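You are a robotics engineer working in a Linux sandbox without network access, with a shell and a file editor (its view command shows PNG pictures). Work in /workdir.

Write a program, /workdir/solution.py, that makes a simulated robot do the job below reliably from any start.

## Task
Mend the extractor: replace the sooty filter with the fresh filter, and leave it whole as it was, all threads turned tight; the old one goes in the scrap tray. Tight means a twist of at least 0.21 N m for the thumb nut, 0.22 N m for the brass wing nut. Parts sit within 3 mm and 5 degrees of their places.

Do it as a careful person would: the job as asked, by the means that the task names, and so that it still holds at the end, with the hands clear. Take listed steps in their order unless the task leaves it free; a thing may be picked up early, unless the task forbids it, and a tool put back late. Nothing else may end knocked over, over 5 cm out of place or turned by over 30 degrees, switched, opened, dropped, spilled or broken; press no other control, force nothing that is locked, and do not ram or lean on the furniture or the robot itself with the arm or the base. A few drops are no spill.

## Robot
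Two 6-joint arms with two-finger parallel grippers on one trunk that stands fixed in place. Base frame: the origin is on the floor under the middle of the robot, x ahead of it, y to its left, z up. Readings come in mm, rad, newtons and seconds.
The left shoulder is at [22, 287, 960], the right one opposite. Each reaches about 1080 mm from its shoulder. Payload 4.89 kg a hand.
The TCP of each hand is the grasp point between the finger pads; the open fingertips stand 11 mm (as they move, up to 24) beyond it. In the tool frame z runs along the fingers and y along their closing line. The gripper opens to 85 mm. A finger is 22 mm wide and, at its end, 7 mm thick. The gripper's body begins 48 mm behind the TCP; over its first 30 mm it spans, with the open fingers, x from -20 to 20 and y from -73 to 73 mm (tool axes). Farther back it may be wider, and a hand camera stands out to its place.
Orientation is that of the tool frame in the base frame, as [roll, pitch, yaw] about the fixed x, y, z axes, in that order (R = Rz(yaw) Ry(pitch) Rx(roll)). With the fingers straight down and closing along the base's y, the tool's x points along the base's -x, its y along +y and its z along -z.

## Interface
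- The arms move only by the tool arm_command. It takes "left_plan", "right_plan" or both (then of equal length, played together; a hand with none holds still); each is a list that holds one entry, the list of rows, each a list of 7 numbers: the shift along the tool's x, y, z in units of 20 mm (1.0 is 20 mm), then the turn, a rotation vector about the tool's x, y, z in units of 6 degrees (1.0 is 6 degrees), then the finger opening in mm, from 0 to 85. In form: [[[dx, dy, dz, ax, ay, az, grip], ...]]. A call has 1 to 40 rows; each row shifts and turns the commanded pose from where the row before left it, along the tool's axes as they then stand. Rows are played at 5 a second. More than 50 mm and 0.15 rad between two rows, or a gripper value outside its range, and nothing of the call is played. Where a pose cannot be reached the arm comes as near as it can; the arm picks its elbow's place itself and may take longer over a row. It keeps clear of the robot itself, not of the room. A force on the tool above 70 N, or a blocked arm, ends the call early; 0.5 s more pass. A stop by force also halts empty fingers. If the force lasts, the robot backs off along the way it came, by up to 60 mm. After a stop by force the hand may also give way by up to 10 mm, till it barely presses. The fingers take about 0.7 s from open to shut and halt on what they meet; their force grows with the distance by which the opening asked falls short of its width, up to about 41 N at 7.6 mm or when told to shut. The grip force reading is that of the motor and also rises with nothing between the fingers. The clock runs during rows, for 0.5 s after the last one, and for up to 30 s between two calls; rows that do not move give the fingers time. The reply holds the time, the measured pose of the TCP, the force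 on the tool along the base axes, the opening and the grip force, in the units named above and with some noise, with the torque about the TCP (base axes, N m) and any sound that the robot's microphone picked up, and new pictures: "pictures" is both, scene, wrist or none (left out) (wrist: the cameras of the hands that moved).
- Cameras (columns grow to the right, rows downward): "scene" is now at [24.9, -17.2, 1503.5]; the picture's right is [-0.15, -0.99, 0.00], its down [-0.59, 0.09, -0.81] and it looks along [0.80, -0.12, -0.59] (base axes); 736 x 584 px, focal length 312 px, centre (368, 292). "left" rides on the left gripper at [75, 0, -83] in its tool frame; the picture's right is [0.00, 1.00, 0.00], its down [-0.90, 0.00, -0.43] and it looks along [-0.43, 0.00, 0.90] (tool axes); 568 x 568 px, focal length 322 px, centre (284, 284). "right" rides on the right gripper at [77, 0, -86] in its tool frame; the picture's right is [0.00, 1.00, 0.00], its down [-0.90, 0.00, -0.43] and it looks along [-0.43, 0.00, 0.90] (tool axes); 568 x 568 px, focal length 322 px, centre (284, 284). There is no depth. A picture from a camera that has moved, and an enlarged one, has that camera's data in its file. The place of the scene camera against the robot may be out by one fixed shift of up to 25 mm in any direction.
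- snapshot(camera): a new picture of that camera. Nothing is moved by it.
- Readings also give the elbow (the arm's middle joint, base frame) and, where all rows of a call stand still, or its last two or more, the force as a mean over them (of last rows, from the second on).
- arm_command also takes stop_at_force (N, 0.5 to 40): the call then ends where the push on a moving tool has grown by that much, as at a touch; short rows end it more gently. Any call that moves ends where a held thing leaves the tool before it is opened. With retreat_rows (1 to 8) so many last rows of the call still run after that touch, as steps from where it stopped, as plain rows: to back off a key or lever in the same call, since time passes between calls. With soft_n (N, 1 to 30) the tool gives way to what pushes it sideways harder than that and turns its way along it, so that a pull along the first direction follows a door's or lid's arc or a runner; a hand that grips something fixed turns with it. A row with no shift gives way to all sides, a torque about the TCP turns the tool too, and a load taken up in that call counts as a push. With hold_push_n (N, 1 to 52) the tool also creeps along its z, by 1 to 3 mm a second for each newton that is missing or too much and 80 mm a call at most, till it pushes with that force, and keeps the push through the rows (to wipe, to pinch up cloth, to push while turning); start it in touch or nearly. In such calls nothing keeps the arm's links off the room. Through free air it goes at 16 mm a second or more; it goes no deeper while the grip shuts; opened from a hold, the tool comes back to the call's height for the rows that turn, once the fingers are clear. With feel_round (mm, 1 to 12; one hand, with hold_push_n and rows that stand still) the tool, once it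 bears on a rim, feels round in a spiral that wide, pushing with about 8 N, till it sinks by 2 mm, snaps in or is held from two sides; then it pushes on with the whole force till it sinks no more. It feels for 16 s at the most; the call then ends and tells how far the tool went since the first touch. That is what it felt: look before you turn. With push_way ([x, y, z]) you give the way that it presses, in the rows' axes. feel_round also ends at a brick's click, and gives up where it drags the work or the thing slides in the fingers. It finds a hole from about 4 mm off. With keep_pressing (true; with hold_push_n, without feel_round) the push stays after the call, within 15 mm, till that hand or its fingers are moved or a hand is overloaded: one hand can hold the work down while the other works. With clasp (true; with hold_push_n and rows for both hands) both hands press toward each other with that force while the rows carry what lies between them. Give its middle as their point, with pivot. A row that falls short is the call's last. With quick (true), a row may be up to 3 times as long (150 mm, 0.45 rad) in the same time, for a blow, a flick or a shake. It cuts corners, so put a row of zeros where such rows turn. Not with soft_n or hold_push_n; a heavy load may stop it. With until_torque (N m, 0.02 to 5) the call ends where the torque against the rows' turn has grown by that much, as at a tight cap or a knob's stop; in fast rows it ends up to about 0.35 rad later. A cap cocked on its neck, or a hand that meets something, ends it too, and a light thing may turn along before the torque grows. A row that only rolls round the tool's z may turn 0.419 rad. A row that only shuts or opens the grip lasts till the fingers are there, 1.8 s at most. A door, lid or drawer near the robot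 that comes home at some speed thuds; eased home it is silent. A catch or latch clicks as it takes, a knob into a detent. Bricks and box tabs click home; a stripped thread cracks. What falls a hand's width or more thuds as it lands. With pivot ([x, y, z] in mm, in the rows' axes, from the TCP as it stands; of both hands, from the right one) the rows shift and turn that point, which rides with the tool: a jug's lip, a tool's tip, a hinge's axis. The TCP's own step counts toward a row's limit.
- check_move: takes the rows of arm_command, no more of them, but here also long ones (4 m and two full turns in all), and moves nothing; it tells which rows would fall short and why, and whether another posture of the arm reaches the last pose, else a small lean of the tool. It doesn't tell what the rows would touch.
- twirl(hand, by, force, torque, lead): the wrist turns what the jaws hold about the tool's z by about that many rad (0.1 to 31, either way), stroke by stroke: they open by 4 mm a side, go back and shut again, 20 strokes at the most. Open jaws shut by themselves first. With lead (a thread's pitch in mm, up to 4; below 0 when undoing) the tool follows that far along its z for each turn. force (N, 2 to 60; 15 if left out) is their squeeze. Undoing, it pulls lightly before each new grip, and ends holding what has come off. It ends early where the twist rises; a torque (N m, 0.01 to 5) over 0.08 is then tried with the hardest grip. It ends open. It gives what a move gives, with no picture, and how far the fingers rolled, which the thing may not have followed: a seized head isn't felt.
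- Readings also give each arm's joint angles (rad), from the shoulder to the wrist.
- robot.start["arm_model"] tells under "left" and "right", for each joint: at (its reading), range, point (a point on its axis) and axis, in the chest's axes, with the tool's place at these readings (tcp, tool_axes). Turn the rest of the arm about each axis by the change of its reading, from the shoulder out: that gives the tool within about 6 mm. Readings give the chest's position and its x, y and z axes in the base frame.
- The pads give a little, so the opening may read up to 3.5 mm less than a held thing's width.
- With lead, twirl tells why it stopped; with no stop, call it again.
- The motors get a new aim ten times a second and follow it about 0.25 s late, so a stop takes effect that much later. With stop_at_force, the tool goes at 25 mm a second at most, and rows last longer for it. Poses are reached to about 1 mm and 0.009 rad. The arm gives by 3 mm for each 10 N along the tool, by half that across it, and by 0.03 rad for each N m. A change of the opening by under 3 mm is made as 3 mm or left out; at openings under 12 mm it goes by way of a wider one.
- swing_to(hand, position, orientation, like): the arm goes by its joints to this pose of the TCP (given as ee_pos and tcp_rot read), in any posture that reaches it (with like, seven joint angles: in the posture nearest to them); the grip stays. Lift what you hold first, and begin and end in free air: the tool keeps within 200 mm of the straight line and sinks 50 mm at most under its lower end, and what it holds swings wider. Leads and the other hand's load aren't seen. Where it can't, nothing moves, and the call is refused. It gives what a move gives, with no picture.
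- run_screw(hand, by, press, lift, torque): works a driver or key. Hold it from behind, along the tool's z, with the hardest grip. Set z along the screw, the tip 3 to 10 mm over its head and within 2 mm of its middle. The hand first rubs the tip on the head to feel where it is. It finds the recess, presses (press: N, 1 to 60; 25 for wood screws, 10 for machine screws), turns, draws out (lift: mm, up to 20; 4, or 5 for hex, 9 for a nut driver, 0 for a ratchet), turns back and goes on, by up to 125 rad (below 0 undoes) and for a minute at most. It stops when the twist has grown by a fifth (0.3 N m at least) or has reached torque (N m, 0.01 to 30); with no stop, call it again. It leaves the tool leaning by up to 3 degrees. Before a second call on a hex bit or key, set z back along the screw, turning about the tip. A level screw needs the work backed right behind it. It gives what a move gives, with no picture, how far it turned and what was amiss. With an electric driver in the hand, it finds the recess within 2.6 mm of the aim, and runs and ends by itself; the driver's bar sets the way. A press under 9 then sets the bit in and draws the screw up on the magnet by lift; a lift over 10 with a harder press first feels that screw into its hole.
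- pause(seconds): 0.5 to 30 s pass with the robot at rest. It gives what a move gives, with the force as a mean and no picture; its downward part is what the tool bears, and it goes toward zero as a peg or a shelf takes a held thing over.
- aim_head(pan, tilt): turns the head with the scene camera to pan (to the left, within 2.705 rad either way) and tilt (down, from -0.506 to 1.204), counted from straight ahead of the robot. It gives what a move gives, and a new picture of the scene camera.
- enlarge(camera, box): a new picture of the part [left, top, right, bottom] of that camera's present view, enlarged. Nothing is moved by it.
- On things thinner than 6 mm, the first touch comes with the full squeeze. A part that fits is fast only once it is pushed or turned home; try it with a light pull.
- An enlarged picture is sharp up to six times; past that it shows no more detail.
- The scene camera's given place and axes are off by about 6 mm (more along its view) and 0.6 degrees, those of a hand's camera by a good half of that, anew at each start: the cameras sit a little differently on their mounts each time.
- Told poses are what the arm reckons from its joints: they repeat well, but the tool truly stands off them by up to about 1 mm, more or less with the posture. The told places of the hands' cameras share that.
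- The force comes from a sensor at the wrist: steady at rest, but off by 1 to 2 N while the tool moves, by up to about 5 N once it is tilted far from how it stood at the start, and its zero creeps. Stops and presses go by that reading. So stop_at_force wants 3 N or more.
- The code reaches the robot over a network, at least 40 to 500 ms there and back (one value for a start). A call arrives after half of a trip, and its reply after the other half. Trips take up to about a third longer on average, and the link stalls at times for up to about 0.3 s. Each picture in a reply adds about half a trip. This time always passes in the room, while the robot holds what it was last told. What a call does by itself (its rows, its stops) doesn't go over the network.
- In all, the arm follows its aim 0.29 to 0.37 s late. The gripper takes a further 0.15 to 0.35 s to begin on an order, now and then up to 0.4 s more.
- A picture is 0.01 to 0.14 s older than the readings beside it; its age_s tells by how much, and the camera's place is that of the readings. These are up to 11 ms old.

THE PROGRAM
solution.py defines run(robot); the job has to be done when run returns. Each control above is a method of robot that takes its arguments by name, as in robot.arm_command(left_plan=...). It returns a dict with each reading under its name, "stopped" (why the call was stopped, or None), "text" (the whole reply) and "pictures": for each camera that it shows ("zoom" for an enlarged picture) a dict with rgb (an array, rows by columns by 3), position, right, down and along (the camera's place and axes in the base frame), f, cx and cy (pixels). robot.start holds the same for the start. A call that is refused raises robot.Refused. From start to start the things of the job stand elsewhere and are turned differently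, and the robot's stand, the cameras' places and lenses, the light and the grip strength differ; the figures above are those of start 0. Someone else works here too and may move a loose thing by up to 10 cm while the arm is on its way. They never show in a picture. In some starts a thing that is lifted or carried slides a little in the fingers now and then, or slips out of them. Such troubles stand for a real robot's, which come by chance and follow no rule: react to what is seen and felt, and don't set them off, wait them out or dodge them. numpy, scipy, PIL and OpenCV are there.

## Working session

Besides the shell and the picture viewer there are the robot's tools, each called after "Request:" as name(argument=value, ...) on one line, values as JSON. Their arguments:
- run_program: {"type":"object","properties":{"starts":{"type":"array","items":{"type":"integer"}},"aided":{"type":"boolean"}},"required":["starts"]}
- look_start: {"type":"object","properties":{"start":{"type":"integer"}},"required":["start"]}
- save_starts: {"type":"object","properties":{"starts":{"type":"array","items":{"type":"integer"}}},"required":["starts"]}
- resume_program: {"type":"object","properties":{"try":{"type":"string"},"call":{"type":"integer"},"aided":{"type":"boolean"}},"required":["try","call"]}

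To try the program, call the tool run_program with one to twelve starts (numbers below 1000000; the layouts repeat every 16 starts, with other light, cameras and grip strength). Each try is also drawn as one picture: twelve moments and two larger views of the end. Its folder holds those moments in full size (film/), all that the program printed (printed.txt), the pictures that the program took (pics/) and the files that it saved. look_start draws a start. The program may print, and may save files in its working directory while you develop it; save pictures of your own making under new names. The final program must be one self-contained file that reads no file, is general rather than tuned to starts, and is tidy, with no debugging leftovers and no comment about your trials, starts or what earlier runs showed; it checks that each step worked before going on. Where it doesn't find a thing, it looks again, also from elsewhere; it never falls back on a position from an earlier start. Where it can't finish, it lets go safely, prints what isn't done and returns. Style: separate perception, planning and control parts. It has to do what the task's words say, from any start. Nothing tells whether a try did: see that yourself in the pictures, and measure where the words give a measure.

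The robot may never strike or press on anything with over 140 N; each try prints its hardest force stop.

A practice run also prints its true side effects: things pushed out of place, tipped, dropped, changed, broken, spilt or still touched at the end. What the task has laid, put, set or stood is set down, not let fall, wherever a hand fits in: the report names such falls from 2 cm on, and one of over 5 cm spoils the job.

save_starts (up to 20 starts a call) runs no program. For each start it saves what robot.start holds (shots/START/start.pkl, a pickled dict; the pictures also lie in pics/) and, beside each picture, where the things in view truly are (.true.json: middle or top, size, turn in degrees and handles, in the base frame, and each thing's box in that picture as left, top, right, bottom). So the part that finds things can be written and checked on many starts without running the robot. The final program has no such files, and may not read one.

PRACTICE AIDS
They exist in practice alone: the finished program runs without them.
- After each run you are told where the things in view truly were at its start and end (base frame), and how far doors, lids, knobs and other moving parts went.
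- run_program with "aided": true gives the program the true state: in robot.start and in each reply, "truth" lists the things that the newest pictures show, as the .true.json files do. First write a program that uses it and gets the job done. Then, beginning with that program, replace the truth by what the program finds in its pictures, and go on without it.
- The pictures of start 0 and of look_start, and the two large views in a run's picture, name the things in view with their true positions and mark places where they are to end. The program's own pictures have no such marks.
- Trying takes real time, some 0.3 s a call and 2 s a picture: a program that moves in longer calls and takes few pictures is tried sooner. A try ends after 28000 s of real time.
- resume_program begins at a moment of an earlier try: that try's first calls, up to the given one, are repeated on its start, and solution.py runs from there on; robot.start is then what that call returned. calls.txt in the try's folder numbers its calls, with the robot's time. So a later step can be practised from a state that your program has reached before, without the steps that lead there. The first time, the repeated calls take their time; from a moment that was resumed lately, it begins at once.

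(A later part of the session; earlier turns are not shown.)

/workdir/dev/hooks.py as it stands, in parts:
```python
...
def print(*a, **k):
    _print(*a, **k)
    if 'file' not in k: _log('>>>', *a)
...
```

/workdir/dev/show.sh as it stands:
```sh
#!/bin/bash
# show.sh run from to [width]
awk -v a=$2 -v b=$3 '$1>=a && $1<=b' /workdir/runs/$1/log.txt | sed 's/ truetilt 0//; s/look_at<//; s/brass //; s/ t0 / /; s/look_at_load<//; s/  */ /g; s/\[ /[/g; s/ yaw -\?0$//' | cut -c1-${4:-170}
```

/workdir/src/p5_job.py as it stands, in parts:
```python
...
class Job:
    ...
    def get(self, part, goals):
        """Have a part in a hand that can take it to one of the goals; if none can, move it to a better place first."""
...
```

```bash
cd /workdir && ls runs | tail -8; dev/show.sh 030_start3 0 330 200 | head -90
```

```text
027_start0
028_start0
029_start0
029_start2
030_start0
030_start13
030_start3
030_start7
 5.5 #4 hunt<find_extractor intake cowl p2 sup 0.78 [756.5 31.3 910.4] y-45 ERR [-12.5 -1.7 10.4]
 14.5 #5 travel left [665. 84.1 1260. ] h150 l15 off 1.3
 14.5 #6 calibrate<measure_extractor pads p3 sup 0.88 [1.7 1.4 3.2] y0 
 14.5 #8 hunt<measure_extractor intake cowl p5 sup 0.87 [767.3 33. 901.4] y-45 ERR [-1.7 0. 1.4]
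 22.4 #9 travel left [350. 450. 1260.] h180 l-0 off 1.4
 27.2 #10 travel right [675.8 -19.8 1251.1] h210 l15 off 0.2
 27.2 #11 calibrate<measure_extractor pads p6 sup 0.86 [-1.3 3.3 3.1] y0 
 27.2 #13 hunt<measure_extractor intake cowl p8 sup 0.74 [768.1 35.2 900.2] y-45 ERR [-0.9 2.2 0.2]
 35.2 #14 travel right [350. -450. 1260.] h180 l-0 off 1.4
 35.2 #17 hunt<survey scrap tray p11 sup 0.80 [632. 192.3 885.4] y-45 no truth
 35.2 #19 hunt<survey filter p13 sup 0.80 [820. -156.8 893.2] y-45 ERR [7. 1.2 -6.3]
 35.2 #19 === park right wing nut real 41
 48.2 #20 travel right [818.4 -85.4 1026.8] h82 l-63 off 1.4
 48.2 #21 confirm wing nut p14 sup 0.75 [826.6 -24.8 979.4] y-45 ERR [-0.4 1.2 -0.1]
 52.6 #24 approach wing nut p15 sup 0.80 [826.1 -24.9 979.3] y-45 ERR [-0.9 1.1 -0.2]
 52.6 #24 window right start 50 W 62 [824. -43.3 1003.2] h81 l-63
 59.0 #28 stroke h0.0 a28 w36.0 F [3.5 -2.8 0.6] tw 0.03 piv [826.7 -25.1] st 0 p16 sup 0.80 y-45 z979.4 ERR [-0.9 1. -0.1]
 66.4 #32 stroke h0.1 a62 w15.6 F [1.3 -6.3 3. ] tw -0.02 piv [827.2 -25.5] st 0 p17 sup 0.79 y-17 z979.5 ERR [-0.9 0.9 -1. ]
 74.1 #36 stroke h0.5 a62 w16.0 F [-3. -3.5 1.8] tw 0.02 piv [826.9 -25.7] st 0 p18 sup 0.70 y-87 z979.8 ERR [-1.2 0.2 -0.7] yaw -1
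 80.1 #40 stroke h0.6 a62 w16.0 F [-3. -1.7 1.8] tw -0.03 piv [826.5 -25.9] st 0 p19 sup 0.51 y125 z980.0 ERR [-1.5 0.6 -0.5] yaw -6
 87.9 #44 stroke h0.6 a62 w36.0 F [-4.5 -3.3 1.1] tw -0.00 piv [826.3 -26.3] st 1 p20 sup 0.54 y128 z979.5 ERR [-0.6 0.4 -1. ] yaw -4
 96.4 #48 stroke h0.8 a62 w16.0 F [-3.9 -3.7 2.1] tw 0.09 piv [826.1 -26.7] st 0 p21 sup 0.78 y-167 z979.9 ERR [-1. -0.1 -0.6] yaw -1
 103.7 #52 stroke h1.1 a62 w16.0 F [-4.3 -2.4 3.6] tw 0.05 piv [825.7 -27. ] st 0 p22 sup 0.79 y-88 z980.7 ERR [-1.5 -0. -0.8] yaw -1
 111.8 #56 stroke h1.2 a62 w36.0 F [-5.8 -3.4 1.6] tw 0.05 piv [825.2 -27.5] st 0 p23 sup 0.74 y-48 z980.7 ERR [-0.7 0.4 -0.8]
 119.6 #60 stroke h1.5 a62 w16.0 F [-5.6 -3.2 1.5] tw 0.05 piv [824.8 -28. ] st 0 p24 sup 0.77 y14 z980.6 ERR [-0.9 0.1 -0.9]
 127.3 #64 stroke h1.7 a62 w16.0 F [-2.8 -2.9 2.7] tw 0.05 piv [824.6 -28.2] st 0 p25 sup 0.80 y92 z981.3 ERR [-1.5 0.5 -0.2]
 135.3 #68 stroke h1.9 a62 w36.0 F [-5.2 -3.3 1. ] tw -0.01 piv [824.3 -28.7] st 0 p26 sup 0.63 y133 z981.3 ERR [-0.6 0.2 -0.2] yaw 1
 143.8 #72 stroke h2.1 a62 w16.0 F [-3. -3. 1.9] tw 0.15 piv [824.1 -29. ] st 0 p27 sup 0.77 y-166 z981.2 ERR [-0.8 1.1 -1.3]
 151.7 #76 stroke h2.4 a62 w16.0 F [-3.1 -2.3 0.8] tw 0.02 piv [823.9 -29.3] st 0 p28 sup 0.80 y-88 z981.8 ERR [-1. 0.5 -0.7]
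 159.7 #80 stroke h2.5 a62 w36.0 F [-5. -3.2 1.4] tw 0.06 piv [823.5 -29.7] st 0 p29 sup 0.56 y-46 z981.6 ERR [-1.1 0.5 -0.9] yaw 2
 167.4 #84 stroke h2.7 a62 w16.0 F [-2.9 -4.8 1.7] tw 0.10 piv [823.5 -30.2] st 0 p30 sup 0.76 y14 z981.8 ERR [-1.5 0.2 -0.7]
 174.5 #88 stroke h3.0 a62 w16.0 F [-4.4 -2.3 1.3] tw 0.08 piv [823.1 -30.5] st 0 p31 sup 0.79 y93 z982.6 ERR [-0.8 0.6 0.1]
 182.4 #92 stroke h3.1 a62 w36.0 F [-4.1 -3. 4. ] tw 0.11 piv [822.8 -30.9] st 0 p32 sup 0.32 y139 z982.8 ERR [0.4 1.2 -0.7] yaw 7
 191.2 #96 stroke h3.3 a62 w16.0 F [-3.7 -4.2 3.7] tw 0.11 piv [822.6 -31.3] st 0 p33 sup 0.29 y42 z982.7 ERR [7.9 9.8 -0.8] yaw 28
 198.8 #100 stroke h3.6 a62 w16.0 F [-1. -2.6 1.2] tw 0.19 piv [822.6 -31.3] st 0 p34 sup 0.34 y-89 z982.1 ERR [-1.7 5.5 -1.4] yaw -2
 206.7 #104 stroke h3.7 a62 w36.0 F [-4.4 -2.2 1.6] tw 0.07 piv [822.3 -31.7] st 0 p35 sup 0.27 y-150 z983.0 ERR [8.3 4.7 -0.5] yaw 77
 214.4 #108 stroke h4.0 a62 w16.0 F [-3.9 -5. 3.3] tw 0.13 piv [822.2 -32.2] st 0 p36 sup 0.29 y-138 z983.0 ERR [8.2 9.9 -0.5] yaw 28
 222.6 #112 stroke h4.2 a62 w16.0 F [-0.8 -2.4 1.5] tw -0.01 piv [822.2 -32.3] st 0 p37 sup 0.26 y-76 z983.3 ERR [1.4 3. -1.2] yaw 11
 230.6 #116 stroke h4.4 a62 w36.0 F [-4.3 -1.7 3.4] tw 0.08 piv [821.8 -32.7] st 0 p38 sup 0.29 y29 z983.3 ERR [7.7 4.5 -1.2] yaw 76
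 238.5 #120 stroke h4.6 a62 w16.0 F [-4.6 -3.5 1.4] tw 0.04 piv [821.5 -33.1] st 0 p39 sup 0.30 y43 z983.9 ERR [8.4 10. -0.6] yaw 28
 246.0 #124 stroke h4.8 a62 w16.0 F [-2.8 -2.5 1.6] tw 0.07 piv [821.3 -33.3] st 0 p40 sup 0.24 y-106 z984.4 ERR [3.9 13.5 -0.1] yaw -19
 254.3 #128 stroke h5.0 a62 w36.0 F [-3. -3.4 1.4] tw 0.05 piv [821.2 -33.7] st 0 p41 sup 0.27 y-30 z984.5 ERR [2.5 4.6 -0. ] yaw 17
 262.4 #132 stroke h5.2 a62 w16.0 F [-3.8 -3.7 1.5] tw 0.10 piv [821. -34.2] st 0 p42 sup 0.29 y-93 z984.3 ERR [7.6 10.3 -1.2] yaw 72
 269.9 #136 stroke h5.5 a62 w16.0 F [-2.4 -2.4 1.9] tw 0.03 piv [820.8 -34.3] st 0 p43 sup 0.24 y75 z984.3 ERR [6.1 10.6 -1.2] yaw -18
 277.9 #140 stroke h5.6 a62 w36.0 F [-5.1 -2.2 2.9] tw 0.12 piv [820.4 -34.7] st 0 p44 sup 0.27 y45 z984.6 ERR [6.8 5.3 -0.9] yaw -88
 286.2 #144 stroke h5.8 a62 w16.0 F [-3.5 -3.2 1.6] tw 0.05 piv [820.2 -35.1] st 0 p45 sup 0.28 y43 z985.3 ERR [8.1 10.2 -0.2] yaw 28
 293.7 #148 stroke h6.1 a62 w16.0 F [-4.5 -1.4 1.5] tw 0.09 piv [819.8 -35.4] st 0 p46 sup 0.24 y-106 z985.3 ERR [4.9 10.7 -1.2] yaw -19
 301.6 #152 stroke h6.2 a62 w36.0 F [-2.7 -3.2 1.5] tw 0.02 piv [819.7 -35.7] st 0 p47 sup 0.29 y-136 z984.9 ERR [7.3 5.2 -1.6] yaw -89
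 309.9 #156 stroke h6.5 a62 w16.0 F [-4.3 -3.2 1.7] tw 0.09 piv [819.4 -36.1] st 0 p48 sup 0.28 y-137 z985.8 ERR [8.2 10.4 -0.7] yaw 29
 317.9 #160 stroke h6.7 a62 w16.0 F [-4.6 -1.4 1.7] tw 0.06 piv [818.9 -36.4] st 0 p49 sup 0.24 y75 z986.0 ERR [5.3 10.5 -0.5] yaw -19
 325.8 #164 stroke h6.9 a62 w36.0 F [-3.4 -1.6 3.9] tw 0.07 piv [818.7 -36.7] st 0 p50 sup 0.26 y45 z985.8 ERR [6. 7.4 -0.7] yaw -88
```

```bash
cd /workdir && dev/show.sh 030_start7 0 3000 190 | grep -v "stroke h" | cut -c1-170 | sed -n 12,125p
```

```text
 33.1 #19 === park right wing nut real 41
 46.8 #20 travel right [817.3 -17.8 1028.8] h82 l-63 off 1.0
 46.8 #21 confirm wing nut p14 sup 0.77 [827.3 44.9 980.5] y-46 ERR [0.3 -0.1 1. ] yaw -1
 51.2 #24 approach wing nut p15 sup 0.82 [827.1 45.6 979.6] y-45 ERR [0.1 0.6 0.1]
 51.2 #24 window right start 50 W 60 [824.3 26.6 1004.1] h81 l-63
 323.1 #170 pull False
 344.4 #180 pull True
 348.1 #181 travel right [839.4 -183.8 968.1] h97 l-63 off 0.6
 348.1 #182 check_load wing nut p54 sup 0.84 [837.2 -165.9 945.7] y78 t1 ERR [0.3 0.1 -0.8] yaw -1 truetilt 1
 354.1 #185 lower -> -3.2 lat [0.6 -0.3] w 16.0
 357.8 #188 release wing nut p55 sup 0.80 [837.9 -166.2 901.4] y74 ERR [-0.1 -0.2 1.9] yaw -1
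 357.8 #188 === park left wing nut real 232
 366.2 #189 travel right [350. -450. 1260.] h180 l-0 off 0.8
 370.6 #190 travel left [695.3 175.7 1060. ] h136 l15 off 1.1
 370.6 #191 confirm wing nut p56 sup 0.73 [709.8 161.6 981.5] y-48 ERR [-1.2 0.6 2. ]
 375.0 #194 approach wing nut p57 sup 0.86 [710.6 161.2 980.4] y-47 ERR [-0.4 0.2 0.9] yaw 1
 375.0 #194 window left start 78 W 114 [705.1 166.2 1011.3] h133 l15
 552.1 #272 pull True
 556.5 #273 travel left [620.5 -33.8 973.7] h145 l15 off 1.2
 556.5 #274 check_load wing nut p77 sup 0.81 [626.4 -37.7 944.4] y-15 t1 ERR [1.4 -0.5 -1.1] yaw 1 truetilt 1
 562.5 #277 lower -> -2.6 lat [-0.1 -0.2] w 16.0
 566.2 #280 release wing nut p78 sup 0.81 [623.6 -36. 900.6] y-15 ERR [-0.4 -0. 1.1]
 566.2 #280 === park cowl real 366
 571.5 #281 travel left [744.7 109.6 1193.1] h165 l22 off 0.9
 571.5 #282 confirm intake cowl p79 sup 0.79 [764.9 98.6 977.7] y-48 ERR [-1.1 -0.4 1.7]
 571.5 #283 confirm extractor housing p80 sup 0.83 [764.5 98.1 900.9] y-48 ERR [-1.5 -0.9 1.4]
 573.8 #284 travel left [742.3 106. 1192.5] h162 l22 off 0.5
 573.8 #285 confirm intake cowl p81 sup 0.79 [765.2 98.4 977.5] y-48 ERR [-0.8 -0.6 1.5]
 578.3 #288 approach intake cowl p82 sup 0.84 [765. 98.7 977.6] y-48 ERR [-1. -0.3 1.6]
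 593.3 #292 travel left [479.9 105.8 1114.8] h165 l22 off 0.3
 593.3 #293 check_load intake cowl p83 sup 0.81 [483.3 103.4 945.6] y-45 t1 ERR [-0.5 0.1 1.6] yaw 0 truetilt 1
 599.6 #296 lower -> -0.5 lat [0.4 0.1] w 51.2
 603.3 #299 release intake cowl p84 sup 0.76 [484. 104.9 901.4] y-45 ERR [-1. -0.1 1.4]
 603.3 #299 === park thumb nut real 385
 607.2 #300 travel left [764.5 98.1 1157.3] h166 l-0 off 1.4
 607.2 #301 confirm thumb nut p85 sup 0.73 [766.8 98.3 1076.2] y-48 ERR [0.8 -0.7 -0.8]
 611.4 #304 approach thumb nut p86 sup 0.86 [766.5 98.7 1076.6] y-48 ERR [0.5 -0.3 -0.4]
 611.4 #304 window left start 76 W 180 [766.7 98.1 1104.2] h166 l0
 741.7 #342 pull False
 758.7 #347 pull True
 762.9 #348 travel left [626. 47.4 972.3] h169 l-0 off 0.6
 762.9 #349 check_load thumb nut p87 sup 0.78 [627.1 47.5 945.3] y-135 t1 ERR [1.3 -0.5 -1.7]
 769.0 #352 lower -> -3.3 lat [-0.1 -0.2] w 29.2
 772.7 #355 release thumb nut p88 sup 0.81 [624.8 47.5 899.8] y-135 ERR [0.8 0.5 -0.2]
 772.7 #355 === park lid real 483
 777.3 #356 travel left [745.4 99.1 1144. ] h177 l15 off 0.6
 777.3 #357 confirm filter lid p89 sup 0.74 [766.5 97.8 1060.9] y-48 ERR [0.5 -0.2 -0.1]
 781.4 #360 approach filter lid p90 sup 0.74 [766.2 98.1 1061. ] y-48 ERR [0.2 0.1 -0. ]
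 792.4 #364 travel left [747. -162.2 978.7] h150 l15 off 1.1
 792.4 #365 check_load filter lid p91 sup 0.74 [753. -165.8 947.4] y-75 t1 ERR [0.2 0.1 -0.6]
 798.3 #368 lower -> -2.0 lat [-0. -0.4] w 26.8
 801.8 #371 release filter lid p92 sup 0.64 [750.7 -164.5 899.9] y-75 ERR [-0.3 0.5 -0.1]
 801.8 #371 === scrap sooty filter real 496
 807.0 #372 travel left [747.4 103.7 1108.2] h162 l15 off 0.8
 807.0 #373 confirm filter p93 sup 0.63 [765.4 98.4 976.6] y-48 ERR [-1.6 0.4 1.1]
 811.2 #376 approach filter p94 sup 0.80 [766.5 98. 975.9] y-48 ERR [-0.5 0. 0.4]
 824.8 #380 travel left [610.8 254.4 1031.9] h180 l15 off 0.8
 824.8 #381 confirm scrap tray p95 sup 0.74 [616.8 259.2 901. ] y-45 ERR [-0.2 3.2 1. ]
 826.4 #382 travel left [611.8 259.2 1030.6] h180 l15 off 0.8
 826.4 #383 confirm scrap tray p96 sup 0.91 [616. 255.7 900.9] y-45 ERR [-1. -0.3 0.9]
 826.4 #384 check_load filter p97 sup 0.80 [618.2 259.5 949. ] y-30 t1 ERR [-0.3 0.6 -0.5]
 832.5 #387 lower -> -0.4 lat [0.2 0.2] w 57.2
 836.0 #390 release filter p98 sup 0.84 [614.9 256.7 903.9] y-30 ERR [-0.1 0.7 0.4]
 836.0 #390 === fit fresh filter real 512
 839.9 #391 travel left [732. -46.4 1032.6] h180 l8 off 1.0
 839.9 #392 confirm filter p99 sup 0.68 [740.6 -45.8 900.9] y-45 ERR [-1.4 0.2 1.4]
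 844.1 #395 approach filter p100 sup 0.78 [742.4 -45.8 899.5] y-45 ERR [0.4 0.2 -0. ]
 854.7 #399 travel left [761.9 98.9 1188.1] h162 l8 off 1.2
 854.7 #400 confirm extractor housing p101 sup 0.86 [765.4 98.2 900.5] y-48 ERR [-0.6 -0.8 1. ]
 854.7 #401 check_load filter p102 sup 0.83 [763.7 98.9 1106.8] y-63 t1 ERR [-0.5 0.4 0.3]
 865.0 #404 lower -> -1.7 lat [0.3 -0. ] w 57.5
 868.5 #407 release filter p103 sup 0.69 [765.6 98.5 975.9] y-63 ERR [0.6 -0.5 0.4]
 868.5 #407 === fit lid real 526
 873.4 #408 travel left [734.2 -154.8 980.6] h150 l15 off 0.6
 873.4 #409 confirm filter lid p104 sup 0.63 [751.1 -164.7 899.8] y-75 ERR [0.1 0.3 -0.2]
 877.4 #412 approach filter lid p105 sup 0.66 [752.5 -165.1 898.8] y-75 ERR [1.5 -0.1 -1.2]
 888.1 #416 travel left [759.6 100.1 1139.7] h162 l15 off 1.7
 888.1 #417 confirm extractor housing p106 sup 0.80 [765.2 98.3 900.1] y-48 ERR [-0.8 -0.7 0.6]
 888.1 #418 check_load filter lid p107 sup 0.73 [762.7 98.8 1109.2] y-63 t1 ERR [0.9 -0.3 0.2]
 893.2 #421 lower -> 27.9 lat [-0.2 0.1] w 26.8
 914.1 #422 FEEL moved [1.6 -0.8 -30. ] w 26.8
 918.0 #425 release filter lid p108 sup 0.74 [765.5 98.2 1060.8] y-63 ERR [-0.5 0.2 -0.2]
 918.0 #425 === fit thumb nut real 554
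 922.6 #426 travel left [614.9 44.9 978.7] h195 l8 off 0.8
 922.6 #427 confirm thumb nut p109 sup 0.79 [624.5 47.6 899.7] y-135 ERR [0.5 0.6 -0.3]
 926.5 #430 approach thumb nut p110 sup 0.80 [624.4 47.8 899.6] y-135 ERR [0.4 0.8 -0.4]
 936.4 #434 travel left [762. 99.3 1136.6] h162 l8 off 1.6
 936.4 #435 confirm extractor housing p111 sup 0.83 [765.5 98.4 900.1] y-48 ERR [-0.5 -0.6 0.6]
 936.4 #436 check_load thumb nut p112 sup 0.80 [766. 99.6 1105.7] y-168 t1 ERR [2.2 -0.4 -1.3]
 941.6 #439 lower -> 10.6 lat [0.5 -0.4] w 29.5
 943.4 #440 !! heard: thud, thud, thud
 945.3 #441 !! heard: thud, thud
 945.3 #442 release thumb nut p113 sup 0.17 [757.1 92.1 1086.9] y-168 no truth
 945.3 #442 >>> Trying again: the thumb nut did not stay where it was put.
 948.7 #445 locate thumb nut p114 sup 0.24 [759.5 102.4 1086.9] y-168 no truth
 953.9 #447 travel left [350. 450. 1260.] h180 l-0 off 2.8
 953.9 #448 locate thumb nut p116 sup 0.18 [770.4 89.4 1086.9] y-168 no truth
 953.9 #450 hunt<locate thumb nut p118 sup 0.60 [639.8 152.6 902.6] y-168 no truth
 962.0 #451 travel left [624.2 163.1 980.6] h147 l15 off 1.5
 962.0 #452 confirm thumb nut p119 sup 0.17 [649.9 150.8 901.9] y-168 no truth
 962.0 #454 hunt<find thumb nut p121 sup 0.56 [713.8 260.5 903.2] y-168 no truth
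 967.0 #455 travel left [715. 260.8 980.3] h162 l-0 off 0.6
 967.0 #456 confirm thumb nut p122 sup 0.16 [707.1 258. 902.7] y-168 no truth
 967.0 #458 hunt<find thumb nut p124 sup 0.62 [794.7 171.6 902.7] y-168 no truth
 967.0 #458 >>> Trying again: no hand could take the thumb nut straight to its place.
 973.3 #460 >>> Trying again: no hand could take the thumb nut straight to its place.
 978.3 #462 >>> Trying again: no hand could take the thumb nut straight to its place.
 983.0 #464 >>> Trying again: no hand could take the thumb nut straight to its place.
 988.1 #466 >>> Stopped: no hand could take the thumb nut straight to its place. Not done: fit the thumb nut, tighten the thumb nut, fit the cowl, fit the left wing nut, 
 993.4 #467 travel left [350. 450. 1260.] h180 l-0 off 0.9
 993.4 #467 >>> END real 597 pics 124
```

```bash
cd /workdir && cat dev/sub.py; ls dev; grep -n "FEEL\|lower" runs/030_start0/log.txt runs/030_start13/log.txt | cut -c1-120; grep -n "nips" runs/030_start0/log.txt runs/030_start13/log.txt | cut -c1-220
```

```text
def sub(f,*pairs):
    f='/workdir/'+f
    s=open(f).read()
    for a,b in pairs:
        assert s.count(a)>=1,(f,a)
        s=s.replace(a,b)
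    open(f,'w').write(s)
def between(f,a,b,new):
    f='/workdir/'+f
    s=open(f).read(); i=s.index(a); j=s.index(b,i) if b else len(s)
    open(f,'w').write(s[:i]+new+s[j:])
base.py
col.py
e1.py
e10.py
e11.py
e12.py
e13.py
e14.py
e15.py
e16.py
e17.py
e2.py
e3.py
e4.py
e5.py
e6.py
e7.py
e8.py
e9.py
feas.py
hm.py
hooks.py
kin.py
lib.py
mock.py
only_survey.py
show.sh
sub.py
t1.py
t10.py
t11.py
t12.py
t13.py
t2.py
t3.py
t4.py
t5.py
t6.py
t7.py
t8.py
t9.py
top.py
util.py
runs/030_start0/log.txt:48: 296.7 #137 lower -> -0.5 lat [-0.4  0. ] w 15.6
runs/030_start0/log.txt:78: 510.4 #229 lower -> 0.5 lat [ 0.  -0.4] w 16.0
runs/030_start0/log.txt:87: 552.6 #246 lower -> 1.2 lat [0.  0.6] w 50.8
runs/030_start0/log.txt:111: 728.9 #302 lower -> -2.1 lat [-0.3  0.5] w 28.8
runs/030_start0/log.txt:119: 759.6 #318 lower -> -0.2 lat [0.6 0.4] w 28.0
runs/030_start0/log.txt:129: 799.8 #336 lower -> -0.1 lat [ 0.2 -0.1] w 57.6
runs/030_start0/log.txt:139: 838.2 #354 lower -> 0.1 lat [0.1 0.6] w 58.0
runs/030_start0/log.txt:148: 868.3 #371 lower -> 24.2 lat [0.1 1. ] w 26.8
runs/030_start0/log.txt:150: 883.1 #372 FEEL moved [ -0.6   0.4 -24.9] w 26.8
runs/030_start0/log.txt:159: 913.0 #389 lower -> 11.9 lat [ 0.5 -0.4] w 30.0
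runs/030_start0/log.txt:161: 918.2 #390 FEEL moved [ 1.2  2.5 -6.3] w 29.6
runs/030_start0/log.txt:192:1120.0 #465 lower -> 1.3 lat [0.3 0.5] w 50.8
runs/030_start0/log.txt:202:1159.0 #483 lower -> 8.1 lat [ 0.3 -0.2] w 16.0
runs/030_start0/log.txt:238:1402.2 #590 lower -> 6.7 lat [-0.5 -0.9] w 16.0
runs/030_start13/log.txt:39: 262.5 #107 lower -> -1.5 lat [0.2 0.3] w 15.6
runs/030_start13/log.txt:69: 491.6 #199 lower -> 0.1 lat [-0.1 -0.1] w 16.1
runs/030_start13/log.txt:78: 537.0 #216 lower -> 1.7 lat [0.1 0.2] w 51.3
runs/030_start13/log.txt:101: 712.4 #268 lower -> -1.2 lat [-0.4  0.3] w 28.8
runs/030_start13/log.txt:110: 766.0 #285 lower -> 0.6 lat [-0.  0.] w 27.1
runs/030_start13/log.txt:119: 803.5 #302 lower -> -0.2 lat [ 0.4 -0.1] w 57.3
runs/030_start13/log.txt:128: 841.9 #319 lower -> 1.0 lat [-0.  -0.2] w 57.5
runs/030_start13/log.txt:137: 878.4 #336 lower -> 0.9 lat [0.2 0.1] w 26.9
runs/030_start13/log.txt:146: 910.7 #353 lower -> 6.8 lat [-0.1 -0.1] w 29.9
runs/030_start13/log.txt:177:1138.4 #429 lower -> 1.5 lat [-0.   0.3] w 50.8
runs/030_start13/log.txt:187:1181.2 #447 lower -> 7.6 lat [0.2 0.3] w 16.3
runs/030_start13/log.txt:223:1443.9 #555 lower -> 7.4 lat [0.7 0.9] w 16.1
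runs/030_start0/log.txt:181:1073.7 #442     nips 75:0.17 79:0.19 83:0.24 87:0.09 91:0.03 -> 0.20
runs/030_start0/log.txt:183:1083.1 #448     nips 8:0.28 12:0.33 16:0.34 -> 0.32
runs/030_start0/log.txt:228:1351.1 #572     nips 54:0.20 58:0.26 62:0.32 66:0.37 70:0.43 -> 0.37
runs/030_start0/log.txt:266:1603.3 #686     nips 56:0.25 60:0.41 64:0.33 68:0.50 -> 0.41
runs/030_start13/log.txt:167:1092.7 #411     nips 81:0.25 85:0.04 89:0.23 93:0.21 97:0.21 101:0.21 105:0.15 109:0.32 113:0.17 117:0.36 -> 0.28
runs/030_start13/log.txt:213:1394.5 #537     nips 63:0.17 67:0.21 71:0.27 75:0.31 79:0.41 83:0.40 -> 0.37
runs/030_start13/log.txt:249:1649.1 #642     nips 36:0.36 40:0.48 44:0.53 -> 0.46
```

```bash
cd /workdir && cat dev/resume.py 2>/dev/null | head -40; sed -n 430,442p runs/030_start7/calls.txt | cut -c1-150; ls runs/030_start7/*.pkl
```

```text
430 926.5 s enlarge
431 927.8 s arm_command
432 929.6 s arm_command
433 932.1 s arm_command
434 936.4 s arm_command
435 936.5 s enlarge
436 937.0 s enlarge
437 938.3 s arm_command
438 939.5 s arm_command
439 941.6 s arm_command
440 943.4 s arm_command
441 945.3 s arm_command
442 945.4 s enlarge
runs/030_start7/fits.pkl
runs/030_start7/state_188.pkl
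runs/030_start7/state_19.pkl
runs/030_start7/state_280.pkl
runs/030_start7/state_299.pkl
runs/030_start7/state_355.pkl
runs/030_start7/state_371.pkl
runs/030_start7/state_390.pkl
runs/030_start7/state_407.pkl
runs/030_start7/state_425.pkl
runs/030_start7/state_442.pkl
runs/030_start7/state_458.pkl
runs/030_start7/state_460.pkl
runs/030_start7/state_462.pkl
runs/030_start7/state_464.pkl
```

```bash
cd /workdir && ls runs/030_start13 | grep -v state_; cat runs/030_start13/printed.txt | tail; dev/show.sh 030_start13 905 1100 200 | cut -c1-150; ls *.md *.txt 2>/dev/null
```

```text
calls.txt
film
film.png
fits.pkl
log.txt
pics
printed.txt
solution.py
The thumb nut is tight: it bore 0.28 N m.
The left wing nut is tight: it bore 0.37 N m.
The right wing nut is tight: it bore 0.46 N m.
The filter is replaced and the extractor is closed.
END real 933 pics 150
 910.7 #353 lower -> 6.8 lat [-0.1 -0.1] w 29.9
 914.9 #356 release thumb nut p91 sup 0.83 [627. -38.3 1085.1] y-121 ERR [0. 0.7 0.1]
 914.9 #356 === tighten thumb nut real 512
 920.4 #357 travel right [350. -450. 1260.] h180 l-0 off 1.6
 925.5 #358 travel left [627. -38.3 1163.2] h152 l-0 off 0.9
 925.5 #359 confirm thumb nut p92 sup 0.76 [628.4 -40.4 1084.5] y-121 ERR [1.4 -1.4 -0.5]
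 930.3 #362 approach thumb nut p93 sup 0.85 [628.4 -39.5 1085.2] y-121 ERR [1.4 -0.5 0.2]
 930.3 #362 window left start 242 W 180 [628.6 -40.8 1112.5] h152 l-0
 941.2 #365 stroke h6.9 a180 w29.9 F [-6.5 5.5 0.9] tw 0.03 piv [627.7 -38.8] st -1 
 953.2 #368 stroke h6.2 a180 w29.9 F [-2.5 3.7 0.4] tw 0.01 piv [627.4 -38.4] st -1 
 964.6 #371 stroke h5.6 a180 w29.9 F [-1.4 0.8 -0.3] tw -0.00 piv [627.2 -38.3] st -1 
 975.9 #374 stroke h5.0 a180 w29.9 F [-0.5 0.5 -0.3] tw 0.00 piv [627.1 -38.3] st -1 
 987.4 #377 stroke h4.4 a180 w29.9 F [-0.6 0.5 0.2] tw 0.00 piv [627.1 -38.2] st -1 
 998.9 #380 stroke h3.8 a180 w29.9 F [0.6 0.2 -0.5] tw -0.02 piv [627.1 -38.2] st -1 
1010.5 #383 stroke h3.1 a180 w29.9 F [0.3 0.9 -0.4] tw -0.03 piv [627.2 -38.1] st -1 
1022.0 #386 stroke h2.5 a180 w29.9 F [-0.4 0.6 0.9] tw -0.01 piv [627.1 -38. ] st -1 
1033.8 #389 stroke h1.9 a180 w29.9 F [-0.7 -0.4 0.2] tw 0.02 piv [627. -38.1] st -1 
1045.2 #392 stroke h1.2 a180 w29.9 F [-1.4 1. -0.2] tw 0.02 piv [626.9 -37.9] st -1 
1056.4 #395 stroke h0.6 a180 w29.9 F [1. -3.1 -0.1] tw 0.03 piv [627. -38.3] st -1 
1068.0 #398 stroke h0.0 a180 w29.9 F [0.6 -0. 0.2] tw 0.00 piv [627.1 -38.3] st -1 
1076.8 #401 stroke h0.0 a77 w29.9 STOP F [0.6 0.1 0. ] tw -0.17 piv [627.1 -38.3] st -1 
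1092.7 #411 nips 81:0.25 85:0.04 89:0.23 93:0.21 97:0.21 101:0.21 105:0.15 109:0.32 113:0.17 117:0.36 -> 0.28
1098.8 #414 >>> The thumb nut is tight: it bore 0.28 N m.
1098.8 #414 === fit cowl real 601
```

```bash
cd /workdir && cat > solution.py <<'EOF'
import numpy as np
def run(robot):
    def cmd(rows, **k): return robot.arm_command(left_plan=[rows], **k)
    def truth():
        r = robot.snapshot(camera='left'); t = r.get('truth'); t = t['things'] if isinstance(t, dict) else t
        return [o for o in t if 'thumb' in o['name']][0]
    Z = [0]*6
    r = cmd([Z+[46]]*4)
    print(truth())
    idle = np.mean([cmd([Z+[46]])['left_torque'][2] for _ in range(8)])
    cmd([[0,0,0,0,0,-3,46]]*10)
    cmd([Z+[0]]*5)
    r = cmd([[0,0,0,0,0,1,0]]*8+[Z+[0]]*2)
    print(r['text'][:900])
    a = 48
    for k in range(24):
        cmd([[0,0,0,0,0,0.5,0],Z+[0],Z+[0]]); a += 3
        rs = [cmd([Z+[0]]) for _ in range(6)]
        t = np.array([r['left_torque'][2] for r in rs]) - idle
        print(a, 'yaw', truth()['yaw'], 'w %.1f gf %.0f' % (rs[-1]['left_grip_width'], rs[-1]['left_grip_force']), 'mean %.2f' % t.mean(), t.round(2))
    cmd([Z+[46]]*4)
    print('open', truth()['yaw'])
EOF
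```

```text
(no output)
```

Request:
resume_program(try="030_start13", call=398, aided=true)

```text
start 13: the program ran to its end; ended at 1296 s after 207 calls; force stops 0; side effects: none; picture: runs/031_start13/film.png
truly, at the start (base frame, mm): fresh filter middle [698.0, -219.0, 942.0], turned -15.0 degrees; intake cowl middle [627.0, -38.0, 1062.0], turned -45.0 degrees; brass wing nut middle [569.0, 21.0, 990.0], turned -45.0 degrees; brass wing nut middle [686.0, -96.0, 990.0], turned -45.0 degrees; fume scrap top [475.0, 114.0, 904.0], turned -45.0 degrees; scrap tray middle [475.0, 114.0, 915.0], turned -45.0 degrees
truly, at the end (base frame, mm): fresh filter middle [627.0, -39.0, 1018.0], turned 13.0 degrees; filter lid middle [626.0, -40.0, 1069.0], turned -48.0 degrees; intake cowl middle [415.0, -80.0, 986.0], turned -45.0 degrees; thumb nut middle [627.0, -39.0, 1086.0], turned 136.0 degrees; brass wing nut middle [569.0, -178.0, 910.0], turned -15.0 degrees; brass wing nut middle [556.0, -250.0, 910.0], turned 14.0 degrees; sooty filter middle [476.0, 116.0, 946.0], turned -32.0 degrees; fume scrap top [475.0, 114.0, 904.0], turned -45.0 degrees; extractor housing middle [627.0, -39.0, 995.0], turned -46.0 degrees; scrap tray middle [475.0, 114.0, 915.0], turned -45.0 degrees; leaflet middle [715.0, 255.0, 1020.0], turned -45.0 degrees; ear defenders middle [898.0, 49.0, 941.0], turned 45.0 degrees; left workbench drawer middle [648.0, -160.0, 778.0], slid to 0.0 (shut 0.0, open 415.0); yellow plug middle [847.0, -357.0, 907.0], turned 45.0 degrees
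truly, parts that move: left workbench drawer slides from 0 (shut) to 415 (open) mm: 0 at the start, 0 to 0 on the way, 0 at the end
0.1]
left_mean force: [0.65, -0.05, -0.11]
left_torque: [-0.05, 0.05, 0.06]
left_grip_width: 29.9
left_grip_force: 45.2
left_joint angles: [0.496, 0.562, 0.0, 0.939, 1.499, 1.574, 0.723]
left_elbow: [256.0, 305.9, 1320.0]
right_ee_pos: [351.2, -450.8, 1259.8]
right_tcp_rot: [3.138, -0.002, -3.14]
right_wrist_force: [0.0, 0.1, 1.4]
right_mean force: [0.19, 0.21, 1.23]
right_torque: [-0.02, 0.0, -0.01]
right_grip_width: 45.5
right_grip_force: 0.0
right_joint angles: [-0.583, -0.476, 0.0, 1.614, 1.134, 1.569, -0.585]
right_elbow: [-99.1, -307.2, 1337.9]
left joints allow a turn about the tool's z of: [3.665, -2.269]
chest position: [-0.1, 0.1, 960.0]
chest axes: [[1.0, 0.0, 0.0], [0.0, 1.0, 0.0], [0.0, 0.0, 1.0]]
head pan, tilt: [0.175, 0.689]
51 yaw -170.0 w 29.9 gf 45 mean 0.03 [0.03 0.04 0.03 0.03 0.02 0.03]
54 yaw -173.0 w 29.9 gf 45 mean 0.05 [0.06 0.05 0.05 0.05 0.04 0.04]
57 yaw -176.0 w 29.9 gf 45 mean 0.05 [0.04 0.04 0.06 0.04 0.05 0.04]
60 yaw -179.0 w 29.9 gf 45 mean 0.05 [0.06 0.05 0.06 0.05 0.04 0.05]
63 yaw 178.0 w 29.9 gf 45 mean 0.07 [0.07 0.08 0.06 0.07 0.06 0.07]
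66 yaw 175.0 w 29.9 gf 45 mean 0.06 [0.07 0.06 0.06 0.05 0.05 0.05]
69 yaw 172.0 w 29.9 gf 44 mean 0.06 [0.08 0.07 0.06 0.05 0.06 0.06]
72 yaw 169.0 w 29.9 gf 45 mean 0.02 [ 0.08  0.05  0.09 -0.04 -0.02 -0.06]
75 yaw 166.0 w 29.9 gf 45 mean 0.05 [ 0.1   0.07  0.01  0.09 -0.04  0.04]
78 yaw 163.0 w 29.9 gf 45 mean 0.10 [0.14 0.12 0.04 0.11 0.09 0.1 ]
81 yaw 160.0 w 29.9 gf 45 mean 0.07 [ 0.13  0.13  0.11  0.11  0.01 -0.07]
84 yaw 158.0 w 29.9 gf 44 mean 0.01 [ 0.15  0.12 -0.02 -0.06 -0.07 -0.04]
87 yaw 155.0 w 29.9 gf 45 mean 0.06 [ 0.07 -0.01  0.12  0.01  0.08  0.1 ]
90 yaw 153.0 w 29.9 gf 45 mean -0.00 [ 0.06  0.09 -0.06  0.03 -0.06 -0.09]
93 yaw 150.0 w 29.9 gf 45 mean 0.02 [-0.01  0.12 -0.06 -0.09  0.08  0.05]
96 yaw 148.0 w 29.9 gf 45 mean 0.03 [ 0.04  0.02  0.07  0.07 -0.08  0.04]
99 yaw 145.0 w 29.9 gf 45 mean 0.00 [ 0.03  0.05  0.07  0.06 -0.08 -0.12]
102 yaw 143.0 w 29.9 gf 45 mean 0.00 [ 0.13 -0.06 -0.08  0.05 -0.06  0.03]
105 yaw 141.0 w 29.7 gf 45 mean -0.08 [-0.11 -0.1   0.04 -0.11 -0.16 -0.06]
108 yaw 142.0 w 29.7 gf 45 mean -0.03 [ 0.04 -0.16  0.   -0.08 -0.02  0.03]
111 yaw 142.0 w 29.2 gf 45 mean -0.01 [ 0.09  0.02 -0.02  0.01  0.03 -0.17]
114 yaw 141.0 w 29.2 gf 45 mean -0.05 [-0.05 -0.03 -0.04 -0.09 -0.11  0.04]
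117 yaw 138.0 w 28.8 gf 45 mean 0.03 [-0.01  0.01  0.14 -0.08  0.13 -0.02]
120 yaw 136.0 w 28.8 gf 45 mean 0.09 [0.16 0.13 0.03 0.02 0.09 0.09]
open 136.0
```

```bash
cd /workdir && cat > solution.py <<'EOF'
import numpy as np
def run(robot):
    def cmd(rows, **k): return robot.arm_command(left_plan=[rows], **k)
    def truth():
        r = robot.snapshot(camera='left'); t = r.get('truth'); t = t['things'] if isinstance(t, dict) else t
        return [o for o in t if 'thumb' in o['name']][0]
    Z = [0]*6
    r = cmd([Z+[46]]*4)
    idle = np.mean([cmd([Z+[46]])['left_torque'][2] for _ in range(8)])
    cmd([[0,0,0,0,0,-3,46]]*10)
    cmd([Z+[0]]*5)
    r = cmd([[0,0,0,0,0,1,0]]*8+[Z+[0]]*2)
    a = 48
    out = []
    for k in range(40):
        r = cmd([[0,0,0,0,0,0.5,0]]); a += 3
        out.append('%d:%d:%.2f:%.1f' % (a, truth()['yaw'], r['left_torque'][2] - idle, r['left_grip_width']))
    print(' '.join(out))
    cmd([Z+[46]]*4)
    print('open', truth()['yaw'])
    cmd([[0,0,0,0,0,-3,46]]*5)
    for tq in (0.22, 0.26, 0.3, 0.4):
        r = robot.twirl(hand='left', by=1.0, force=60, torque=tq, lead=1.25)
        print(tq, truth()['yaw'], [l for l in r['text'].split('\n') if not l.startswith(('left', 'right', 'chest', 'head', 'clock'))], r['stopped'])
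EOF
```

```text
(no output)
```

Request:
resume_program(try="030_start13", call=398, aided=true)

```text
start 13: the program ran to its end; ended at 1210 s after 103 calls; force stops 0; side effects: none; picture: runs/032_start13/film.png
truly, at the start (base frame, mm): fresh filter middle [698.0, -219.0, 942.0], turned -15.0 degrees; intake cowl middle [627.0, -38.0, 1062.0], turned -45.0 degrees; brass wing nut middle [569.0, 21.0, 990.0], turned -45.0 degrees; brass wing nut middle [686.0, -96.0, 990.0], turned -45.0 degrees; fume scrap top [475.0, 114.0, 904.0], turned -45.0 degrees; scrap tray middle [475.0, 114.0, 915.0], turned -45.0 degrees
truly, at the end (base frame, mm): fresh filter middle [627.0, -39.0, 1018.0], turned 11.0 degrees; filter lid middle [626.0, -40.0, 1069.0], turned -51.0 degrees; intake cowl middle [415.0, -80.0, 986.0], turned -45.0 degrees; thumb nut middle [627.0, -39.0, 1086.0], turned 90.0 degrees; brass wing nut middle [569.0, -178.0, 910.0], turned -15.0 degrees; brass wing nut middle [556.0, -250.0, 910.0], turned 14.0 degrees; sooty filter middle [476.0, 116.0, 946.0], turned -32.0 degrees; fume scrap top [475.0, 114.0, 904.0], turned -45.0 degrees; extractor housing middle [627.0, -39.0, 995.0], turned -46.0 degrees; scrap tray middle [475.0, 114.0, 915.0], turned -45.0 degrees; leaflet middle [715.0, 255.0, 1020.0], turned -45.0 degrees; ear defenders middle [898.0, 49.0, 941.0], turned 45.0 degrees; left workbench drawer middle [648.0, -160.0, 778.0], slid to 0.0 (shut 0.0, open 415.0); yellow plug middle [847.0, -357.0, 907.0], turned 45.0 degrees
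truly, parts that move: left workbench drawer slides from 0 (shut) to 415 (open) mm: 0 at the start, 0 to 0 on the way, 0 at the end
51:-170:0.07:29.9 54:-173:0.12:29.9 57:-176:0.11:29.9 60:-179:0.14:29.9 63:178:0.16:29.9 66:175:0.13:29.9 69:172:0.16:29.9 72:169:0.19:29.9 75:166:0.11:29.9 78:163:0.21:29.9 81:160:0.23:29.9 84:158:0.25:29.9 87:155:0.14:29.9 90:152:0.26:29.9 93:149:0.26:29.9 96:146:0.18:29.9 99:144:0.29:29.9 102:141:0.37:29.9 105:139:0.42:29.9 108:136:0.41:29.9 111:134:0.40:29.9 114:133:0.34:29.7 117:133:0.30:29.7 120:133:0.28:29.2 123:132:0.40:29.2 126:130:0.44:28.8 129:127:0.49:28.8 132:125:0.45:28.8 135:122:0.46:28.8 138:119:0.53:28.8 141:117:0.51:29.2 144:114:0.53:29.2 147:111:0.55:29.2 150:108:0.58:29.2 153:106:0.56:29.2 156:103:0.63:29.2 159:100:0.63:29.2 162:98:0.67:29.2 165:96:0.70:29.2 168:93:0.73:29.2
open 93.0
0.22 91.0 ['fingers rolled: 0.0', 'strokes: 2', 'stopped: the twist at the wrist rose to the torque asked for'] the twist at the wrist rose to the torque asked for
0.26 91.0 ['fingers rolled: 0.0', 'strokes: 2', 'stopped: the twist at the wrist rose to the torque asked for'] the twist at the wrist rose to the torque asked for
0.3 91.0 ['fingers rolled: 0.0', 'strokes: 2', 'stopped: the twist at the wrist rose to the torque asked for'] the twist at the wrist rose to the torque asked for
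0.4 90.0 ['fingers rolled: 0.0', 'strokes: 2', 'stopped: the twist at the wrist rose to the torque asked for'] the twist at the wrist rose to the torque asked for
```

```bash
cd /workdir && grep -n "travel" runs/030_start13/log.txt | awk '$2=="#348"||$2=="#442"||$2=="#550"||$3=="#348"' | head; dev/show.sh 030_start13 895 912 | cut -c1-120; dev/show.sh 030_start13 1170 1182 | cut -c1-120;  dev/show.sh 030_start13 1430 1445 | cut -c1-120; cat > solution.py <<'EOF'
import numpy as np
from scipy.spatial.transform import Rotation
def run(robot):
    s = robot.start
    side = 'left' if s['left_ee_pos'][0] > 400 else 'right'
    R = Rotation.from_euler('xyz', s[side + '_tcp_rot']).as_matrix()
    def cmd(rows, **k): return robot.arm_command(**{side + '_plan': [rows]}, **k)
    Z = [0]*6
    print(side, s['clock'], s[side + '_ee_pos'])
    r = cmd([Z+[0]]*2, hold_push_n=6, feel_round=4, push_way=(-R[2]).tolist())
    print(r['clock'], r[side + '_ee_pos'], r[side + '_wrist_force'], [l for l in r['text'].split('\n') if not l.startswith(('left', 'right', 'chest', 'head', 'clock'))], r['stopped'])
EOF
```

```text
143: 904.1 #348 travel right [ 627.   -39.2 1133.8] h209 l-0 off 1.2
184:1174.7 #442 travel left [ 563.1   23.  1038.2] h152 l15 off 0.6
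220:1437.6 #550 travel right [ 691.8  -98.1 1038.5] h187 l-20 off 0.8
 904.1 #348 travel right [627. -39.2 1133.8] h209 l-0 off 1.2
 904.1 #349 confirm extractor housing p89 sup 0.79 [628.2 -37.9 899.8] y-46 ERR [1.2 1.1 0.3]
 904.1 #350 check_load thumb nut p90 sup 0.82 [626.6 -38.5 1104. ] y-121 t1 ERR [1.5 1.6 0. ] yaw 0 truetilt 1
 910.7 #353 lower -> 6.8 lat [-0.1 -0.1] w 29.9
1174.7 #442 travel left [563.1 23. 1038.2] h152 l15 off 0.6
1174.7 #443 confirm extractor housing p101 sup 0.86 [627.6 -39.5 900.3] y-46 ERR [0.6 -0.5 0.8]
1174.7 #444 check_load wing nut p102 sup 0.82 [569.5 19.9 1008.5] y-15 ERR [1.5 -1.1 1. ]
1181.2 #447 lower -> 7.6 lat [0.2 0.3] w 16.3
1437.6 #550 travel right [691.8 -98.1 1038.5] h187 l-20 off 0.8
1437.6 #551 confirm extractor housing p127 sup 0.89 [626.8 -39.4 899.8] y-46 ERR [0.8 -0.4 0.3]
1437.6 #552 check_load wing nut p128 sup 0.54 [685.4 -98.2 1007.6] y22 t1 ERR [0.4 0.1 0.1] yaw -5 truetilt 2
1443.9 #555 lower -> 7.4 lat [0.7 0.9] w 16.1
```

Request:
resume_program(try="030_start13", call=353)

```text
start 13: the program ran to its end; ended at 928 s after 1 calls; force stops 0; side effects: fume nut is still touched; picture: runs/033_start13/film.png
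truly, at the start (base frame, mm): fresh filter middle [698.0, -219.0, 942.0], turned -15.0 degrees; intake cowl middle [627.0, -38.0, 1062.0], turned -45.0 degrees; brass wing nut middle [569.0, 21.0, 990.0], turned -45.0 degrees; brass wing nut middle [686.0, -96.0, 990.0], turned -45.0 degrees; fume scrap top [475.0, 114.0, 904.0], turned -45.0 degrees; scrap tray middle [475.0, 114.0, 915.0], turned -45.0 degrees
truly, at the end (base frame, mm): fresh filter middle [627.0, -39.0, 1018.0], turned 14.0 degrees; filter lid middle [626.0, -39.0, 1069.0], turned -46.0 degrees; intake cowl middle [415.0, -80.0, 986.0], turned -45.0 degrees; thumb nut middle [627.0, -39.0, 1094.0], turned -119.0 degrees; brass wing nut middle [569.0, -178.0, 910.0], turned -15.0 degrees; brass wing nut middle [556.0, -250.0, 910.0], turned 14.0 degrees; sooty filter middle [476.0, 116.0, 946.0], turned -32.0 degrees; fume scrap top [475.0, 114.0, 904.0], turned -45.0 degrees; extractor housing middle [627.0, -39.0, 995.0], turned -46.0 degrees; scrap tray middle [475.0, 114.0, 915.0], turned -45.0 degrees; leaflet middle [715.0, 255.0, 1020.0], turned -45.0 degrees; ear defenders middle [898.0, 49.0, 941.0], turned 45.0 degrees; yellow plug middle [847.0, -357.0, 907.0], turned 45.0 degrees
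right 910.7 [628.4, -37.6, 1113.0]
928.2 [628.5, -37.6, 1112.9] [-2.9, -0.4, 4.9] ['the right tool went since the first touch: [0.1, 0.1, -0.1]'] None
```

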